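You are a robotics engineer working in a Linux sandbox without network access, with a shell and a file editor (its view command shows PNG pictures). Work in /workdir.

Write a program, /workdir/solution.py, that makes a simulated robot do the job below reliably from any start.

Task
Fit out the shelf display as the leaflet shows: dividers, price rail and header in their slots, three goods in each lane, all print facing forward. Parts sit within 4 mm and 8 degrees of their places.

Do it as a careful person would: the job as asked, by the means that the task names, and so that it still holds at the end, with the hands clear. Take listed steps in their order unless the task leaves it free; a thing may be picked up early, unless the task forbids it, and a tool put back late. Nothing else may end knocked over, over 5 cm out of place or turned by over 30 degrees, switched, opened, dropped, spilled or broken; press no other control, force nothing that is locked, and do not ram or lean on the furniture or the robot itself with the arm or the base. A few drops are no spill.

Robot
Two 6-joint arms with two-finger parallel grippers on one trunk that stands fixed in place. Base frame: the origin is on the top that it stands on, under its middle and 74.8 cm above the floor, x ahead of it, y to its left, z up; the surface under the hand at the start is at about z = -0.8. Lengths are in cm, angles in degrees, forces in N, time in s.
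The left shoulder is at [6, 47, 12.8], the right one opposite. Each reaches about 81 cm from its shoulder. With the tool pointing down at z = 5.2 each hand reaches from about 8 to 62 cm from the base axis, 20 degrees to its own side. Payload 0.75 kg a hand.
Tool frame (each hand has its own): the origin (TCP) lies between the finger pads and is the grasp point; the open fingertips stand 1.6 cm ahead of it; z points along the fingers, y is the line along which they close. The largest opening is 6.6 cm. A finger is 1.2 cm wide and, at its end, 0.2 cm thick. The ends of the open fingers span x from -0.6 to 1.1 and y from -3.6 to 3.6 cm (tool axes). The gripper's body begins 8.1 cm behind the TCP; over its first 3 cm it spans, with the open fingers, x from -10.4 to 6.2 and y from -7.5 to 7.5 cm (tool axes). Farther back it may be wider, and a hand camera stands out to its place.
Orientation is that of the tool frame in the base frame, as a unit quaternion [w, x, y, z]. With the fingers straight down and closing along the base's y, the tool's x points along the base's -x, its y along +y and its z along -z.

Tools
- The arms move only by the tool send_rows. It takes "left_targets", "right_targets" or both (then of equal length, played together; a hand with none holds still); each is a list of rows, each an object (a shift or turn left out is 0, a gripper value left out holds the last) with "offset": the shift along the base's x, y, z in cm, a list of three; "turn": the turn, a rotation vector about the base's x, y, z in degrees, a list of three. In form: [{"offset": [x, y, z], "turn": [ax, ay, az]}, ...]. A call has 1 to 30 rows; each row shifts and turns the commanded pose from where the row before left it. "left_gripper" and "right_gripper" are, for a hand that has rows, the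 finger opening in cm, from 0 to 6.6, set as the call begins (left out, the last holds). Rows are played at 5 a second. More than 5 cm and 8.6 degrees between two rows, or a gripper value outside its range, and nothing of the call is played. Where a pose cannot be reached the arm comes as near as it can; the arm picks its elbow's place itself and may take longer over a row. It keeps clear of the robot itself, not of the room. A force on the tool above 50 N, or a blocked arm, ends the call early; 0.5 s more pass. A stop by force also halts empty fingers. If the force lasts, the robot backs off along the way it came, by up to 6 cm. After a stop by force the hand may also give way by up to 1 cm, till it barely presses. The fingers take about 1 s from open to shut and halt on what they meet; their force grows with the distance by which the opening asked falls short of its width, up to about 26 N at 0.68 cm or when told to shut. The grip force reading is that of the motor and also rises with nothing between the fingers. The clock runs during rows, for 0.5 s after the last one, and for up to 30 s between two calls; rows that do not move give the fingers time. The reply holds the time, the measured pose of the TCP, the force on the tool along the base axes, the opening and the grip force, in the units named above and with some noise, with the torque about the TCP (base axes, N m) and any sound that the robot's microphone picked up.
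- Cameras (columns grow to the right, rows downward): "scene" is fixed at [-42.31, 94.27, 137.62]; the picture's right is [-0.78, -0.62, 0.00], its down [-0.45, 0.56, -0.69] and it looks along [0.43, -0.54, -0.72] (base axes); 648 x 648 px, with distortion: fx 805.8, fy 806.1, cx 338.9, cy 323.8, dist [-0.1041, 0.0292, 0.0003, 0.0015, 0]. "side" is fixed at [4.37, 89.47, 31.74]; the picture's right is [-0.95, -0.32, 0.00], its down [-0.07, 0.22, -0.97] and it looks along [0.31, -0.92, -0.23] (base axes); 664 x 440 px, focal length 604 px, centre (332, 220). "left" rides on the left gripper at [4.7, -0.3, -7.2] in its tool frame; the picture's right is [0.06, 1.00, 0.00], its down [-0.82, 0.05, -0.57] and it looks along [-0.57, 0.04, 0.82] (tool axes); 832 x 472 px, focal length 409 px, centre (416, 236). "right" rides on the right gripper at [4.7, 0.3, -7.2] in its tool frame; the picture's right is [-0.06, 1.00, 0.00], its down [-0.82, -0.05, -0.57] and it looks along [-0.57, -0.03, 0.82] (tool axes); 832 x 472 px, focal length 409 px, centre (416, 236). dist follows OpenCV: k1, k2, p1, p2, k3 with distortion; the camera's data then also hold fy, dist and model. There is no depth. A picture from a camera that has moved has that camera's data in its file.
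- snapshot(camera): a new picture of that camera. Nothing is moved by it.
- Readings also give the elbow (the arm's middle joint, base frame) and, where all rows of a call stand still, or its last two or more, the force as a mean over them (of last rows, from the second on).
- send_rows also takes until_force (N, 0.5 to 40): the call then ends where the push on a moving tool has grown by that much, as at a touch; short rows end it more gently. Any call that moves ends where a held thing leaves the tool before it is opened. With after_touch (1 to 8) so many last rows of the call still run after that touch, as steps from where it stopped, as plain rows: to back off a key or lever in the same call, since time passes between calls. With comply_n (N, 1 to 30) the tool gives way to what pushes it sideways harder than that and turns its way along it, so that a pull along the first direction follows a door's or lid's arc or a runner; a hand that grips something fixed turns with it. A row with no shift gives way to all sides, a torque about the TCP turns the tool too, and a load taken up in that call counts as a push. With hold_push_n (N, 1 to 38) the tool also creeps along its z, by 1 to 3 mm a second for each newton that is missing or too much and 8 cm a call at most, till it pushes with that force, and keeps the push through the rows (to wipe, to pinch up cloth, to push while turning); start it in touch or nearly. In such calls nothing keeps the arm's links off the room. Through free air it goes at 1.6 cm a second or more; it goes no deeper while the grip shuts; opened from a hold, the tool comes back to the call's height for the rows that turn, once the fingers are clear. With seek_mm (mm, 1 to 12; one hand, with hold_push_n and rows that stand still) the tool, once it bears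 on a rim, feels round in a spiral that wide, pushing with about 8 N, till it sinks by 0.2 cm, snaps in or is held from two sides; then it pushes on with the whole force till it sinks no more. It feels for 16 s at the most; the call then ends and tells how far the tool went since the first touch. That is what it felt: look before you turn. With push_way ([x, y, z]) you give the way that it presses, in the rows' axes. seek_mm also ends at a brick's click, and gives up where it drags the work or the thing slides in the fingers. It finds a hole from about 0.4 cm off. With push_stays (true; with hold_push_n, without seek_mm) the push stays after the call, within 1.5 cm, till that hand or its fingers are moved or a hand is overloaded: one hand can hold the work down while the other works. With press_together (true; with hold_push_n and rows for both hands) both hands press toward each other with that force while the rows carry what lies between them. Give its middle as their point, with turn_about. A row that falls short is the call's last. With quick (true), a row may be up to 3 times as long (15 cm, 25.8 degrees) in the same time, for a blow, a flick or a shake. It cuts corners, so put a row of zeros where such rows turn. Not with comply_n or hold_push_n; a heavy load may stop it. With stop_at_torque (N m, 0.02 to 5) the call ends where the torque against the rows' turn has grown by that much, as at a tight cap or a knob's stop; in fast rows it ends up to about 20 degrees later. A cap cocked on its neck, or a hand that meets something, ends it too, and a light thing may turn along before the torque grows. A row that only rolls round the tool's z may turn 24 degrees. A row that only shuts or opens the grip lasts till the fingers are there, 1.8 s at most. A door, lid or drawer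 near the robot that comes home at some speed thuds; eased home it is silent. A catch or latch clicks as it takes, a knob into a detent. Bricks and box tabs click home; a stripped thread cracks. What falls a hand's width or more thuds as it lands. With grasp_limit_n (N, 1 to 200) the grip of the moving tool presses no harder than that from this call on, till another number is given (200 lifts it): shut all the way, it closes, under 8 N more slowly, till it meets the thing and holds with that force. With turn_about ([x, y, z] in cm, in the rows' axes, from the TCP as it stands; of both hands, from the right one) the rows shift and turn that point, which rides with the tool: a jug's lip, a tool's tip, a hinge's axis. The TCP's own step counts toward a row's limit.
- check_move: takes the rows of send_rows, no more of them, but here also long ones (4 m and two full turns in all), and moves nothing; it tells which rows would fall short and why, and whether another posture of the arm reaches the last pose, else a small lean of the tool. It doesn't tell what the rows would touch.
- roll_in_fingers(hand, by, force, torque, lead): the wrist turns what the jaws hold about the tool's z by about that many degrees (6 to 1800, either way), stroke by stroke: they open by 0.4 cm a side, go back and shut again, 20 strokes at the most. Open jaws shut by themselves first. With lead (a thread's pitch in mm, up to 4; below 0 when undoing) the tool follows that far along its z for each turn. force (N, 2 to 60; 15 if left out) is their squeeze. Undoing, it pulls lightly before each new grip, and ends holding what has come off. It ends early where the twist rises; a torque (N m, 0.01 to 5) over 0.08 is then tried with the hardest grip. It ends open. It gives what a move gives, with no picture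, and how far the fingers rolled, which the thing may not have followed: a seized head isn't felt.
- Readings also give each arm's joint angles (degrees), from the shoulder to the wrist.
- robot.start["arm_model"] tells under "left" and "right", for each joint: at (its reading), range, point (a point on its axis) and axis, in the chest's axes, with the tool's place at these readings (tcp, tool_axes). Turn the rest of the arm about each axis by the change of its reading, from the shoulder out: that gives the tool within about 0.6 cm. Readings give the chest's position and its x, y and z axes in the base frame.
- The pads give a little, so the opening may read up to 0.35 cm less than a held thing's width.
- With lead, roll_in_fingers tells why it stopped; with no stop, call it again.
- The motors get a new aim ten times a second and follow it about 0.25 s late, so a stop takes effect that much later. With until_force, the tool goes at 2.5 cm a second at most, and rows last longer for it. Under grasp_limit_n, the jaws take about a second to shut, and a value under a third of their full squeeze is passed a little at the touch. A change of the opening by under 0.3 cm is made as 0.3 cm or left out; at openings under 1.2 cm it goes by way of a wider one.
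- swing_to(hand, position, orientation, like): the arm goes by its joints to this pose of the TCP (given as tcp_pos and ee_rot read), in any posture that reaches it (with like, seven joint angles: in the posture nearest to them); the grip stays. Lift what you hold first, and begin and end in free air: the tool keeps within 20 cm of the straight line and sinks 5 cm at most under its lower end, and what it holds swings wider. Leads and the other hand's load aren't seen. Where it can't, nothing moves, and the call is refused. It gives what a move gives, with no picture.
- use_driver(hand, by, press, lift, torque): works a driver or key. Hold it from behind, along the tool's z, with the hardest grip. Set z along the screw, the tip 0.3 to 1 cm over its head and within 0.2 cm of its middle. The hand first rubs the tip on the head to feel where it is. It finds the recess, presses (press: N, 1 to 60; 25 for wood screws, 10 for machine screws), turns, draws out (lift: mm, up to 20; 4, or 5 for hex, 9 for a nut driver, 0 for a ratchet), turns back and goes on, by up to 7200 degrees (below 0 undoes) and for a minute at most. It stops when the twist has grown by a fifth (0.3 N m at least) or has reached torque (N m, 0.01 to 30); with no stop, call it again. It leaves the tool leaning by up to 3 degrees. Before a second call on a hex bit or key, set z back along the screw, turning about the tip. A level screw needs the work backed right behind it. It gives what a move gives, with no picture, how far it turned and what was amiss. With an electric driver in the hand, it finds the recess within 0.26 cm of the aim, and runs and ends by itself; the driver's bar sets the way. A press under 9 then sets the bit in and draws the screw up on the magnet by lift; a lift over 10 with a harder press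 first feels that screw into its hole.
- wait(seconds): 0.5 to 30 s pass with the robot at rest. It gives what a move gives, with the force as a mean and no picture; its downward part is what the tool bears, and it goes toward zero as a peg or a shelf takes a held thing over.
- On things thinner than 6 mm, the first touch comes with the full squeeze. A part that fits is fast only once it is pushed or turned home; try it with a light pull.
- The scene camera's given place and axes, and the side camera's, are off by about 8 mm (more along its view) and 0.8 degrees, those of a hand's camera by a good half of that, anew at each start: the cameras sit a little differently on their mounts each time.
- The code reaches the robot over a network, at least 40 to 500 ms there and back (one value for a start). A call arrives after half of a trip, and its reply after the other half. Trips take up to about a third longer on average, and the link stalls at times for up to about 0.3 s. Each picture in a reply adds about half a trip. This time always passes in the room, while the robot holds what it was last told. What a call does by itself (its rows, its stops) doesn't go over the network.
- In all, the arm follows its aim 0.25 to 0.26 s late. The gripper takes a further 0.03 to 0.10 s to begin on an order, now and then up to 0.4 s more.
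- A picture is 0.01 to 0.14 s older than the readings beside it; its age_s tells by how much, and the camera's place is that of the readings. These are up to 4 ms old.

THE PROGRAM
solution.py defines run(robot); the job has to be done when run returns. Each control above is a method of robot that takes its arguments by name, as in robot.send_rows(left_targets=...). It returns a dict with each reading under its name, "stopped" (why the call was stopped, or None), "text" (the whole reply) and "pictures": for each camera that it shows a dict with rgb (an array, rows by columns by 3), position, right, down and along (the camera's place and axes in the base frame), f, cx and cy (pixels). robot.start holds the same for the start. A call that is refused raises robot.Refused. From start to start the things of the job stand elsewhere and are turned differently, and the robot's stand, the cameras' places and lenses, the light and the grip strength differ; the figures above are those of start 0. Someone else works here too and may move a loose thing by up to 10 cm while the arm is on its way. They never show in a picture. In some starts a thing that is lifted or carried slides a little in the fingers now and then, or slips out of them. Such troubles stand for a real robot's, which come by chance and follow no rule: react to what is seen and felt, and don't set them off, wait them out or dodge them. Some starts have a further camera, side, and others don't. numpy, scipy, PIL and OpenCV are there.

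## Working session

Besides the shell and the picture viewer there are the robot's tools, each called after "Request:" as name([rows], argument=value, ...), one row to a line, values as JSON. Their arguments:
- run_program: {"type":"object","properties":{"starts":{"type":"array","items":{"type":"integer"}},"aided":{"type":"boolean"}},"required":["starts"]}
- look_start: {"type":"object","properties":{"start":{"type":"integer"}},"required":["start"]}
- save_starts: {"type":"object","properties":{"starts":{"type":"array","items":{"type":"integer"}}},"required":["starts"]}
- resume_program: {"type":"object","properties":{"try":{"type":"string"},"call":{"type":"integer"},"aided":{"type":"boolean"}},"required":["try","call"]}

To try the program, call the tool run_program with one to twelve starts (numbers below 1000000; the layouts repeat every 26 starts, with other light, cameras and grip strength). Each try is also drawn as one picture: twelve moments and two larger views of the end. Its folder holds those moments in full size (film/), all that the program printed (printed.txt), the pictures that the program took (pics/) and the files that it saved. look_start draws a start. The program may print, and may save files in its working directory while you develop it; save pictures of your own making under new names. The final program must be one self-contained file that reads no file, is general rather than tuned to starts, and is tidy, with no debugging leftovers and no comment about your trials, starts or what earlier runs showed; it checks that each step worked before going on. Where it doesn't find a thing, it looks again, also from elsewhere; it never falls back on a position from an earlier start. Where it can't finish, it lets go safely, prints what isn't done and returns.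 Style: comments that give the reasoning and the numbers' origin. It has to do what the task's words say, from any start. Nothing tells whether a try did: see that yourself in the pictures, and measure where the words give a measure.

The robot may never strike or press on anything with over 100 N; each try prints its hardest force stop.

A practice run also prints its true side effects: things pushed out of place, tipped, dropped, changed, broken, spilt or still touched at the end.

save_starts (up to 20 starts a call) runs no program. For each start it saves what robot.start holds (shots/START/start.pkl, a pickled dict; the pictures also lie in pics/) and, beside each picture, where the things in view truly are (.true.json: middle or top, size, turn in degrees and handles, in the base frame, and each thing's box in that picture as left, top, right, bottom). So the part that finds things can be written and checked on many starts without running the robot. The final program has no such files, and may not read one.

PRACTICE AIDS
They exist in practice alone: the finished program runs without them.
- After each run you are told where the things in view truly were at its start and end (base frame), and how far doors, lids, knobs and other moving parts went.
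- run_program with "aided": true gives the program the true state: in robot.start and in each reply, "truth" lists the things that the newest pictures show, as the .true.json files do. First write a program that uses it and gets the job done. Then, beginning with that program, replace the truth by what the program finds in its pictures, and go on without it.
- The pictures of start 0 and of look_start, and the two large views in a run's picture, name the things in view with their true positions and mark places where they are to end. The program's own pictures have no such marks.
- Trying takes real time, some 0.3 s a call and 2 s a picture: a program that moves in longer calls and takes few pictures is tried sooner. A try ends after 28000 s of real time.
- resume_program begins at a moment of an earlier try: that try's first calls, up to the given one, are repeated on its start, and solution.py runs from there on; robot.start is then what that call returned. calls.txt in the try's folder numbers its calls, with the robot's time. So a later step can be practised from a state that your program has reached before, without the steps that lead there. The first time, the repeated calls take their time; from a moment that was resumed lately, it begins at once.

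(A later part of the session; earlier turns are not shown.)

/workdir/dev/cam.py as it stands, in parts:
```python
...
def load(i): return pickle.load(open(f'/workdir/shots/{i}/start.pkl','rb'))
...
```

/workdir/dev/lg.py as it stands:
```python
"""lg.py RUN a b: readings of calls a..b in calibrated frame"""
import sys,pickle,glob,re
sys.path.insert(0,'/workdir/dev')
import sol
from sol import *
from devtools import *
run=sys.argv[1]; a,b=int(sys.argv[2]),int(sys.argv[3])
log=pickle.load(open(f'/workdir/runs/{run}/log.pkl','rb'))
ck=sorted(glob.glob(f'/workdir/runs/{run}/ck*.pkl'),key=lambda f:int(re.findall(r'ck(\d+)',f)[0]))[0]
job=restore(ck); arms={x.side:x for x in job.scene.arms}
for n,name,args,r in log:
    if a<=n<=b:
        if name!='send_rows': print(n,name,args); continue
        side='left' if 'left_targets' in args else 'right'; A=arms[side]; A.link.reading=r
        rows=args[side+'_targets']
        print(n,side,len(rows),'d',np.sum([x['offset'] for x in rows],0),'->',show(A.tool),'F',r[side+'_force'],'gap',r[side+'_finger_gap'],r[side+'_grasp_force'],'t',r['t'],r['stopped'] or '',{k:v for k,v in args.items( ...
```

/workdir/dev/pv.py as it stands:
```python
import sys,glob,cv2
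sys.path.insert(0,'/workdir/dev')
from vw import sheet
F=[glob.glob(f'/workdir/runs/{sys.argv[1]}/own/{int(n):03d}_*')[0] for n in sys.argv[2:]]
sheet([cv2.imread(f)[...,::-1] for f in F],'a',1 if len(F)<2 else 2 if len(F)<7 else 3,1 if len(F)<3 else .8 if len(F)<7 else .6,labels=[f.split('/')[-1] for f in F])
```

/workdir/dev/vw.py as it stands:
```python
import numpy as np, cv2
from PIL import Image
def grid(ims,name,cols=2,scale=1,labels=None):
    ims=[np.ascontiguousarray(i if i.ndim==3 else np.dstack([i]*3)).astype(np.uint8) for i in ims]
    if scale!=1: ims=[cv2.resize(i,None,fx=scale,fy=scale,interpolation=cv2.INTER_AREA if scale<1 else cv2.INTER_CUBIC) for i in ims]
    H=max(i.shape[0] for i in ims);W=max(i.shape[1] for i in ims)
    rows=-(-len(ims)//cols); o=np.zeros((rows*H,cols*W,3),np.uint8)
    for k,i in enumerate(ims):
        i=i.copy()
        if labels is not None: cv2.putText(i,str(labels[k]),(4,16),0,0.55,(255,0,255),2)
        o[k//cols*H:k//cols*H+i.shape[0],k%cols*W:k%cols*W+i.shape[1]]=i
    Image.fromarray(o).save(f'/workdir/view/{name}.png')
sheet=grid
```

```bash
cd /workdir/dev && python pv.py 022_start9 383 384 388 389 397 401; python lg.py 022_start9 374 416 | cut -c1-150 | grep right; grep -i -E "broke|crush|dent" ../runs/022_start9/printed.txt ../runs/022_start9/calls.txt; python - <<'E'
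import pickle
for n,name,a,r in pickle.load(open('/workdir/runs/022_start9/log.pkl','rb')):
    t=r.get('text','').split('\n')
    x=[l for l in t if not l.startswith(('t:','left_','right_','chest','taken','right joints','left joints'))]
    if x and name!='snapshot': print(n,x)
E
```

```text
374 right 5 d [-0.13  0.68  0.49] -> <44.19 -21.81 12.63 h123.6 l160.1> F [-0.5, -0.7, 1.3] gap 6.61 0.1 t 861.2   
375 right 9 d [-0.05 -0.22 -5.19] -> <44.26 -21.77 8.05 h124.7 l160.0> F [0.3, 0.6, 1.2] gap 6.61 0.0 t 863.7   
376 right 1 d [0. 0. 0.] -> <44.25 -21.80 7.99 h123.8 l160.1> F [-1.1, 1.4, 1.9] gap 4.9 14.9 t 865.4  {'grasp_limit_n': 15, 'right_gripper': 0.0} 
377 right 11 d [ 0.19 -0.15  5.17] -> <44.11 -22.04 11.52 h115.6 l160.6> F [0.6, -0.4, -3.4] gap 4.41 12.8 t 868.3   
378 right 13 d [-0.36  0.05 12.31] -> <44.09 -21.78 24.73 h118.5 l160.2> F [-4.4, -3.7, -4.3] gap 4.41 13.1 t 871.6   
379 right 20 d [-8.59 14.98  3.39] -> <35.29 -6.71 27.94 h-179.3 l160.4> F [-2.8, -4.5, -4.0] gap 4.41 12.9 t 876.3   
380 right 6 d [ 1.91 -0.75 -3.18] -> <37.01 -6.85 24.12 h-179.2 l160.5> F [3.1, 5.2, 1.6] gap 4.41 13.1 t 878.1   
381 right 9 d [-0.27  0.75 -8.28] -> <36.93 -6.83 16.77 h-179.3 l159.8> F [0.6, 0.8, -0.6] gap 4.41 12.8 t 880.6   
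384 snapshot {'camera': 'right'}
385 right 7 d [ 1.73  0.54 -1.19] -> <38.07 -6.34 15.38 h-172.9 l161.5> F [-3.2, -4.2, -1.8] gap 4.41 13.0 t 886.3   
386 right 7 d [ 0.57 -0.17 -2.87] -> <38.78 -6.16 13.13 h-173.5 l161.6> F [0.0, -0.3, 0.7] gap 4.41 12.9 t 888.4   
387 right 7 d [-0.4   0.38 -2.78] -> <38.83 -6.30 10.21 h-176.2 l161.4> F [-0.5, -1.0, 1.1] gap 4.41 12.5 t 890.5   
389 snapshot {'camera': 'right'}
390 right 5 d [ 0.44 -0.43  0.16] -> <38.72 -6.55 10.01 h177.9 l162.8> F [-2.9, -5.0, -2.3] gap 4.41 12.7 t 892.8   
391 right 7 d [-0.1  -0.28 -1.04] -> <38.97 -6.43 9.68 h179.5 l162.1> F [0.8, 2.9, 6.8] gap 4.41 12.7 t 894.8   
392 right 1 d [0. 0. 0.] -> <38.85 -6.65 9.22 h177.3 l162.6> F [0.1, 1.1, 0.8] gap 5.92 0.0 t 895.9  {'right_gripper': 5.969595076050181} 
393 right 11 d [-0.01  0.19  5.47] -> <38.85 -6.75 13.09 h176.2 l162.6> F [-0.3, 0.4, -2.9] gap 5.92 0.0 t 898.8   
394 right 8 d [-0.1  -0.13  4.26] -> <38.86 -6.66 18.25 h177.2 l162.6> F [-2.7, -3.5, -2.0] gap 5.92 0.2 t 901.1   
395 right 1 d [0. 0. 0.] -> <38.84 -6.74 18.52 h176.5 l162.6> F [-2.4, -3.1, -2.5] gap 6.61 0.0 t 902.1  {'right_gripper': 6.6} 
396 right 13 d [-11.94  -2.03   9.01] -> <26.65 -8.21 27.52 h-156.4 l126.5> F [0.9, 4.5, 1.6] gap 6.61 0.1 t 905.5   
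397 snapshot {'camera': 'right'}
398 right 16 d [15.78 -0.14 -8.79] -> <42.64 -8.89 18.91 h-33.4 l164.2> F [-4.5, -3.8, -2.3] gap 6.61 0.2 t 909.8   
399 snapshot {'camera': 'right'}
400 right 23 d [-11.17  -8.37   7.47] -> <31.92 -17.01 26.43 h-87.7 l163.3> F [2.5, 3.3, 2.1] gap 6.61 0.0 t 915.6   
401 snapshot {'camera': 'right'}
402 right 30 d [ 6.01  8.81 -6.96] -> <37.28 -8.43 19.48 h-151.0 l163.8> F [-2.0, -1.3, -0.4] gap 6.61 0.0 t 923.0   
403 right 11 d [ 1.93  1.93 -1.85] -> <39.24 -6.65 17.48 h-91.8 l160.0> F [-4.7, -3.7, -2.1] gap 6.61 0.0 t 925.9   
404 right 6 d [-0.   -0.02 -2.8 ] -> <39.45 -6.49 15.30 h-92.0 l159.4> F [-0.4, 1.0, 1.4] gap 6.61 0.1 t 927.7   
405 snapshot {'camera': 'right'}
406 right 6 d [ 0.09 -0.06 -1.01] -> <39.48 -6.60 14.05 h-89.2 l159.9> F [-1.9, -1.7, 1.1] gap 6.61 0.0 t 929.9   
407 right 5 d [-0.11  0.22  1.1 ] -> <39.54 -6.54 14.05 h-90.2 l159.7> F [1.1, 2.3, -0.9] gap 6.61 0.1 t 931.6   
408 right 5 d [-0.07 -0.09  0.13] -> <39.43 -6.65 14.02 h-88.3 l160.0> F [0.3, 0.3, -2.1] gap 6.61 0.0 t 933.2   
409 right 9 d [-0.29  0.4  -5.87] -> <39.25 -6.31 9.66 h-88.6 l159.6> F [0.4, 0.3, 1.9] gap 6.61 0.0 t 935.7   
410 right 5 d [ 0.43 -0.61  0.85] -> <39.44 -6.73 9.55 h-88.5 l160.3> F [1.4, 1.0, -0.8] gap 6.61 0.0 t 937.4   
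411 right 5 d [-0.34  0.36 -0.09] -> <39.37 -6.56 9.60 h-87.7 l159.8> F [1.9, 1.2, -0.3] gap 6.61 0.0 t 939.1   
412 right 5 d [ 0.19 -0.25 -0.16] -> <39.44 -6.77 9.51 h-88.5 l160.3> F [0.5, 1.6, 1.1] gap 6.61 0.0 t 940.8   
413 right 5 d [-0.31  0.4   0.13] -> <39.36 -6.76 9.45 h-88.0 l160.3> F [-0.7, 0.1, -0.9] gap 6.61 0.0 t 942.5   
414 right 1 d [0. 0. 0.] -> <39.26 -6.57 9.54 h-86.7 l159.9> F [0.2, -0.5, 1.8] gap 4.26 12.9 t 944.6  {'grasp_limit_n': 15, 'right_gripper': 0.0} 
415 right 11 d [ 0.31 -0.28  4.5 ] -> <39.41 -6.72 12.83 h-86.3 l160.7> F [0.5, 0.3, -3.1] gap 3.86 13.5 t 947.5   
416 right 12 d [-0.04 -0.45 10.12] -> <39.24 -6.81 24.24 h-87.5 l160.5> F [-4.5, -3.6, -4.1] gap 3.86 13.5 t 950.6   
253 ['stops so far: 1, the hardest at 69 N', 'stopped in row 8 (left hand): the force on the tool passed its limit at 69 N (the readings are from after the stop); the commanded pose is now the measured one']
254 ['stops so far: 1, the hardest at 69 N']
255 ['stops so far: 1, the hardest at 69 N']
256 ['stops so far: 1, the hardest at 69 N']
257 ['stops so far: 1, the hardest at 69 N']
259 ['stops so far: 1, the hardest at 69 N']
260 ['stops so far: 1, the hardest at 69 N']
262 ['stops so far: 1, the hardest at 69 N']
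263 ['stops so far: 1, the hardest at 69 N']
264 ['stops so far: 1, the hardest at 69 N']
266 ['stops so far: 1, the hardest at 69 N']
267 ['stops so far: 1, the hardest at 69 N']
268 ['stops so far: 1, the hardest at 69 N']
269 ['stops so far: 1, the hardest at 69 N']
270 ['stops so far: 1, the hardest at 69 N']
271 ['stops so far: 1, the hardest at 69 N']
272 ['stops so far: 1, the hardest at 69 N']
273 ['stops so far: 1, the hardest at 69 N']
274 ['stops so far: 1, the hardest at 69 N']
275 ['stops so far: 1, the hardest at 69 N']
276 ['stops so far: 1, the hardest at 69 N']
278 ['stops so far: 1, the hardest at 69 N']
280 ['stops so far: 1, the hardest at 69 N']
281 ['stops so far: 1, the hardest at 69 N']
283 ['stops so far: 1, the hardest at 69 N']
284 ['stops so far: 1, the hardest at 69 N']
285 ['stops so far: 1, the hardest at 69 N']
286 ['stops so far: 1, the hardest at 69 N']
287 ['stops so far: 1, the hardest at 69 N']
288 ['stops so far: 1, the hardest at 69 N']
289 ['stops so far: 1, the hardest at 69 N']
290 ['stops so far: 1, the hardest at 69 N']
291 ['stops so far: 1, the hardest at 69 N']
292 ['stops so far: 1, the hardest at 69 N']
293 ['stops so far: 1, the hardest at 69 N']
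294 ['stops so far: 1, the hardest at 69 N']
297 ['stops so far: 1, the hardest at 69 N']
298 ['stops so far: 1, the hardest at 69 N']
299 ['stops so far: 1, the hardest at 69 N']
300 ['stops so far: 1, the hardest at 69 N']
301 ['stops so far: 1, the hardest at 69 N']
302 ['stops so far: 1, the hardest at 69 N']
305 ['stops so far: 1, the hardest at 69 N']
306 ['stops so far: 1, the hardest at 69 N']
307 ['stops so far: 1, the hardest at 69 N']
308 ['stops so far: 1, the hardest at 69 N']
309 ['stops so far: 1, the hardest at 69 N']
312 ['stops so far: 1, the hardest at 69 N']
313 ['stops so far: 1, the hardest at 69 N']
314 ['stops so far: 1, the hardest at 69 N']
315 ['stops so far: 1, the hardest at 69 N']
316 ['stops so far: 1, the hardest at 69 N']
317 ['stops so far: 1, the hardest at 69 N']
318 ['stops so far: 1, the hardest at 69 N']
321 ['stops so far: 1, the hardest at 69 N']
322 ['stops so far: 1, the hardest at 69 N']
323 ['stops so far: 1, the hardest at 69 N']
324 ['stops so far: 1, the hardest at 69 N']
325 ['stops so far: 1, the hardest at 69 N']
328 ['stops so far: 1, the hardest at 69 N']
329 ['stops so far: 1, the hardest at 69 N']
330 ['stops so far: 1, the hardest at 69 N']
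331 ['stops so far: 1, the hardest at 69 N']
334 ['stops so far: 1, the hardest at 69 N']
335 ['stops so far: 1, the hardest at 69 N']
336 ['stops so far: 1, the hardest at 69 N']
337 ['stops so far: 1, the hardest at 69 N']
340 ['stops so far: 1, the hardest at 69 N']
341 ['stops so far: 1, the hardest at 69 N']
342 ['stops so far: 1, the hardest at 69 N']
343 ['stops so far: 1, the hardest at 69 N']
344 ['stops so far: 1, the hardest at 69 N']
345 ['stops so far: 1, the hardest at 69 N']
348 ['stops so far: 1, the hardest at 69 N']
349 ['stops so far: 1, the hardest at 69 N']
350 ['stops so far: 1, the hardest at 69 N']
351 ['stops so far: 1, the hardest at 69 N']
352 ['stops so far: 1, the hardest at 69 N']
355 ['stops so far: 1, the hardest at 69 N']
356 ['stops so far: 1, the hardest at 69 N']
357 ['stops so far: 1, the hardest at 69 N']
358 ['stops so far: 1, the hardest at 69 N']
359 ['stops so far: 1, the hardest at 69 N']
360 ['stops so far: 1, the hardest at 69 N']
362 ['stops so far: 1, the hardest at 69 N']
364 ['stops so far: 1, the hardest at 69 N']
366 ['stops so far: 1, the hardest at 69 N']
368 ['stops so far: 1, the hardest at 69 N']
369 ['stops so far: 1, the hardest at 69 N']
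370 ['stops so far: 1, the hardest at 69 N']
371 ['stops so far: 1, the hardest at 69 N']
373 ['stops so far: 1, the hardest at 69 N']
374 ['stops so far: 1, the hardest at 69 N']
375 ['stops so far: 1, the hardest at 69 N']
376 ['stops so far: 1, the hardest at 69 N']
377 ['heard: crack', 'stops so far: 1, the hardest at 69 N']
378 ['stops so far: 1, the hardest at 69 N']
379 ['stops so far: 1, the hardest at 69 N']
380 ['stops so far: 1, the hardest at 69 N']
381 ['stops so far: 1, the hardest at 69 N']
382 ['stops so far: 1, the hardest at 69 N']
385 ['stops so far: 1, the hardest at 69 N']
386 ['stops so far: 1, the hardest at 69 N']
387 ['stops so far: 1, the hardest at 69 N']
390 ['stops so far: 1, the hardest at 69 N']
391 ['stops so far: 1, the hardest at 69 N']
392 ['stops so far: 1, the hardest at 69 N']
393 ['stops so far: 1, the hardest at 69 N']
394 ['stops so far: 1, the hardest at 69 N']
395 ['stops so far: 1, the hardest at 69 N']
396 ['stops so far: 1, the hardest at 69 N']
398 ['stops so far: 1, the hardest at 69 N']
400 ['stops so far: 1, the hardest at 69 N']
402 ['stops so far: 1, the hardest at 69 N']
403 ['stops so far: 1, the hardest at 69 N']
404 ['stops so far: 1, the hardest at 69 N']
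406 ['stops so far: 1, the hardest at 69 N']
407 ['stops so far: 1, the hardest at 69 N']
408 ['stops so far: 1, the hardest at 69 N']
409 ['stops so far: 1, the hardest at 69 N']
410 ['stops so far: 1, the hardest at 69 N']
411 ['stops so far: 1, the hardest at 69 N']
412 ['stops so far: 1, the hardest at 69 N']
413 ['stops so far: 1, the hardest at 69 N']
414 ['stops so far: 1, the hardest at 69 N']
415 ['stops so far: 1, the hardest at 69 N']
416 ['stops so far: 1, the hardest at 69 N']
417 ['stops so far: 1, the hardest at 69 N']
418 ['stops so far: 1, the hardest at 69 N']
419 ['stops so far: 1, the hardest at 69 N']
422 ['stops so far: 1, the hardest at 69 N']
423 ['stops so far: 1, the hardest at 69 N']
424 ['stops so far: 1, the hardest at 69 N']
425 ['stops so far: 1, the hardest at 69 N']
426 ['stops so far: 1, the hardest at 69 N']
429 ['stops so far: 1, the hardest at 69 N']
430 ['stops so far: 1, the hardest at 69 N']
431 ['stops so far: 1, the hardest at 69 N']
432 ['stops so far: 1, the hardest at 69 N']
433 ['stops so far: 1, the hardest at 69 N']
434 ['stops so far: 1, the hardest at 69 N']
435 ['stops so far: 1, the hardest at 69 N']
436 ['stops so far: 1, the hardest at 69 N']
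437 ['stops so far: 1, the hardest at 69 N']
439 ['stops so far: 1, the hardest at 69 N']
441 ['stops so far: 1, the hardest at 69 N']
442 ['stops so far: 1, the hardest at 69 N']
444 ['stops so far: 1, the hardest at 69 N']
445 ['stops so far: 1, the hardest at 69 N']
446 ['stops so far: 1, the hardest at 69 N']
447 ['stops so far: 1, the hardest at 69 N']
448 ['stops so far: 1, the hardest at 69 N']
449 ['stops so far: 1, the hardest at 69 N']
450 ['stops so far: 1, the hardest at 69 N']
451 ['stops so far: 1, the hardest at 69 N']
452 ['stops so far: 1, the hardest at 69 N']
454 ['stops so far: 1, the hardest at 69 N']
455 ['stops so far: 1, the hardest at 69 N']
457 ['stops so far: 1, the hardest at 69 N']
459 ['stops so far: 1, the hardest at 69 N']
461 ['stops so far: 1, the hardest at 69 N']
463 ['stops so far: 1, the hardest at 69 N']
464 ['stops so far: 1, the hardest at 69 N']
466 ['stops so far: 1, the hardest at 69 N']
467 ['stops so far: 1, the hardest at 69 N']
468 ['stops so far: 1, the hardest at 69 N']
469 ['stops so far: 1, the hardest at 69 N']
470 ['stops so far: 1, the hardest at 69 N']
471 ['stops so far: 1, the hardest at 69 N']
472 ['stops so far: 1, the hardest at 69 N']
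473 ['stops so far: 1, the hardest at 69 N']
476 ['stops so far: 1, the hardest at 69 N']
477 ['stops so far: 1, the hardest at 69 N']
478 ['stops so far: 1, the hardest at 69 N']
481 ['stops so far: 1, the hardest at 69 N']
482 ['stops so far: 1, the hardest at 69 N']
483 ['stops so far: 1, the hardest at 69 N']
484 ['stops so far: 1, the hardest at 69 N']
485 ['stops so far: 1, the hardest at 69 N']
486 ['stops so far: 1, the hardest at 69 N']
487 ['stops so far: 1, the hardest at 69 N']
488 ['stops so far: 1, the hardest at 69 N']
489 ['stops so far: 1, the hardest at 69 N']
491 ['stops so far: 1, the hardest at 69 N']
493 ['stops so far: 1, the hardest at 69 N']
494 ['stops so far: 1, the hardest at 69 N']
495 ['stops so far: 1, the hardest at 69 N']
496 ['stops so far: 1, the hardest at 69 N']
498 ['stops so far: 1, the hardest at 69 N']
499 ['stops so far: 1, the hardest at 69 N']
500 ['stops so far: 1, the hardest at 69 N']
501 ['stops so far: 1, the hardest at 69 N']
502 ['stops so far: 1, the hardest at 69 N']
503 ['stops so far: 1, the hardest at 69 N']
504 ['stops so far: 1, the hardest at 69 N']
505 ['stops so far: 1, the hardest at 69 N']
506 ['stops so far: 1, the hardest at 69 N']
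507 ['stops so far: 1, the hardest at 69 N']
508 ['stops so far: 1, the hardest at 69 N']
509 ['stops so far: 1, the hardest at 69 N']
510 ['stops so far: 1, the hardest at 69 N']
513 ['stops so far: 1, the hardest at 69 N']
514 ['stops so far: 1, the hardest at 69 N']
515 ['stops so far: 1, the hardest at 69 N']
516 ['stops so far: 1, the hardest at 69 N']
517 ['stops so far: 1, the hardest at 69 N']
518 ['stops so far: 1, the hardest at 69 N']
519 ['stops so far: 1, the hardest at 69 N']
520 ['stops so far: 1, the hardest at 69 N']
521 ['stops so far: 1, the hardest at 69 N']
524 ['stops so far: 1, the hardest at 69 N']
525 ['stops so far: 1, the hardest at 69 N']
526 ['stops so far: 1, the hardest at 69 N']
527 ['stops so far: 1, the hardest at 69 N']
528 ['stops so far: 1, the hardest at 69 N']
529 ['stops so far: 1, the hardest at 69 N']
530 ['stops so far: 1, the hardest at 69 N']
531 ['stops so far: 1, the hardest at 69 N']
532 ['stops so far: 1, the hardest at 69 N']
533 ['stops so far: 1, the hardest at 69 N']
535 ['stops so far: 1, the hardest at 69 N']
537 ['stops so far: 1, the hardest at 69 N']
538 ['stops so far: 1, the hardest at 69 N']
539 ['stops so far: 1, the hardest at 69 N']
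540 ['stops so far: 1, the hardest at 69 N']
542 ['stops so far: 1, the hardest at 69 N']
543 ['stops so far: 1, the hardest at 69 N']
544 ['stops so far: 1, the hardest at 69 N']
545 ['stops so far: 1, the hardest at 69 N']
546 ['stops so far: 1, the hardest at 69 N']
547 ['stops so far: 1, the hardest at 69 N']
548 ['stops so far: 1, the hardest at 69 N']
549 ['stops so far: 1, the hardest at 69 N']
550 ['stops so far: 1, the hardest at 69 N']
551 ['stops so far: 1, the hardest at 69 N']
552 ['stops so far: 1, the hardest at 69 N']
554 ['stops so far: 1, the hardest at 69 N']
556 ['stops so far: 1, the hardest at 69 N']
557 ['stops so far: 1, the hardest at 69 N']
558 ['stops so far: 1, the hardest at 69 N']
560 ['stops so far: 1, the hardest at 69 N']
561 ['stops so far: 1, the hardest at 69 N']
562 ['stops so far: 1, the hardest at 69 N']
563 ['stops so far: 1, the hardest at 69 N']
564 ['stops so far: 1, the hardest at 69 N']
565 ['stops so far: 1, the hardest at 69 N']
566 ['stops so far: 1, the hardest at 69 N']
567 ['stops so far: 1, the hardest at 69 N']
568 ['stops so far: 1, the hardest at 69 N']
569 ['stops so far: 1, the hardest at 69 N']
570 ['stops so far: 1, the hardest at 69 N']
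571 ['stops so far: 1, the hardest at 69 N']
572 ['stops so far: 1, the hardest at 69 N']
575 ['stops so far: 1, the hardest at 69 N']
576 ['stops so far: 1, the hardest at 69 N']
577 ['stops so far: 1, the hardest at 69 N']
578 ['stops so far: 1, the hardest at 69 N']
579 ['stops so far: 1, the hardest at 69 N']
582 ['stops so far: 1, the hardest at 69 N']
583 ['stops so far: 1, the hardest at 69 N']
584 ['stops so far: 1, the hardest at 69 N']
585 ['stops so far: 1, the hardest at 69 N']
586 ['stops so far: 1, the hardest at 69 N']
587 ['stops so far: 1, the hardest at 69 N']
588 ['stops so far: 1, the hardest at 69 N']
589 ['stops so far: 1, the hardest at 69 N']
591 ['stops so far: 1, the hardest at 69 N']
592 ['stops so far: 1, the hardest at 69 N']
594 ['stops so far: 1, the hardest at 69 N']
596 ['stops so far: 1, the hardest at 69 N']
598 ['stops so far: 1, the hardest at 69 N']
600 ['stops so far: 1, the hardest at 69 N']
602 ['stops so far: 1, the hardest at 69 N']
604 ['stops so far: 1, the hardest at 69 N']
606 ['stops so far: 1, the hardest at 69 N']
608 ['stops so far: 1, the hardest at 69 N']
610 ['stops so far: 1, the hardest at 69 N']
612 ['stops so far: 1, the hardest at 69 N']
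614 ['stops so far: 1, the hardest at 69 N']
616 ['stops so far: 1, the hardest at 69 N']
617 ['stops so far: 1, the hardest at 69 N']
619 ['stops so far: 1, the hardest at 69 N']
621 ['stops so far: 1, the hardest at 69 N']
623 ['stops so far: 1, the hardest at 69 N']
625 ['stops so far: 1, the hardest at 69 N']
626 ['stops so far: 1, the hardest at 69 N']
628 ['stops so far: 1, the hardest at 69 N']
630 ['stops so far: 1, the hardest at 69 N']
632 ['stops so far: 1, the hardest at 69 N']
634 ['stops so far: 1, the hardest at 69 N']
636 ['the right upper arm leant on something, up to 44 N', 'hardest press of base, trunk or arm so far: 38 N', 'stops so far: 2, the hardest at 69 N', 'stopped in row 13 (right hand): the arm was blocked (upper arm on something outside); the commanded pose is now the measured one']
637 ['hardest press of base, trunk or arm so far: 38 N', 'stops so far: 2, the hardest at 69 N']
639 ['hardest press of base, trunk or arm so far: 38 N', 'stops so far: 2, the hardest at 69 N']
641 ['hardest press of base, trunk or arm so far: 38 N', 'stops so far: 2, the hardest at 69 N']
642 ['hardest press of base, trunk or arm so far: 38 N', 'stops so far: 2, the hardest at 69 N']
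643 ['hardest press of base, trunk or arm so far: 38 N', 'stops so far: 2, the hardest at 69 N']
645 ['hardest press of base, trunk or arm so far: 38 N', 'stops so far: 2, the hardest at 69 N']
647 ['hardest press of base, trunk or arm so far: 38 N', 'stops so far: 2, the hardest at 69 N']
649 ['hardest press of base, trunk or arm so far: 38 N', 'stops so far: 2, the hardest at 69 N']
651 ['hardest press of base, trunk or arm so far: 38 N', 'stops so far: 2, the hardest at 69 N']
653 ['hardest press of base, trunk or arm so far: 38 N', 'stops so far: 2, the hardest at 69 N']
655 ['hardest press of base, trunk or arm so far: 38 N', 'stops so far: 2, the hardest at 69 N']
657 ['hardest press of base, trunk or arm so far: 38 N', 'stops so far: 2, the hardest at 69 N']
658 ['hardest press of base, trunk or arm so far: 38 N', 'stops so far: 2, the hardest at 69 N']
```

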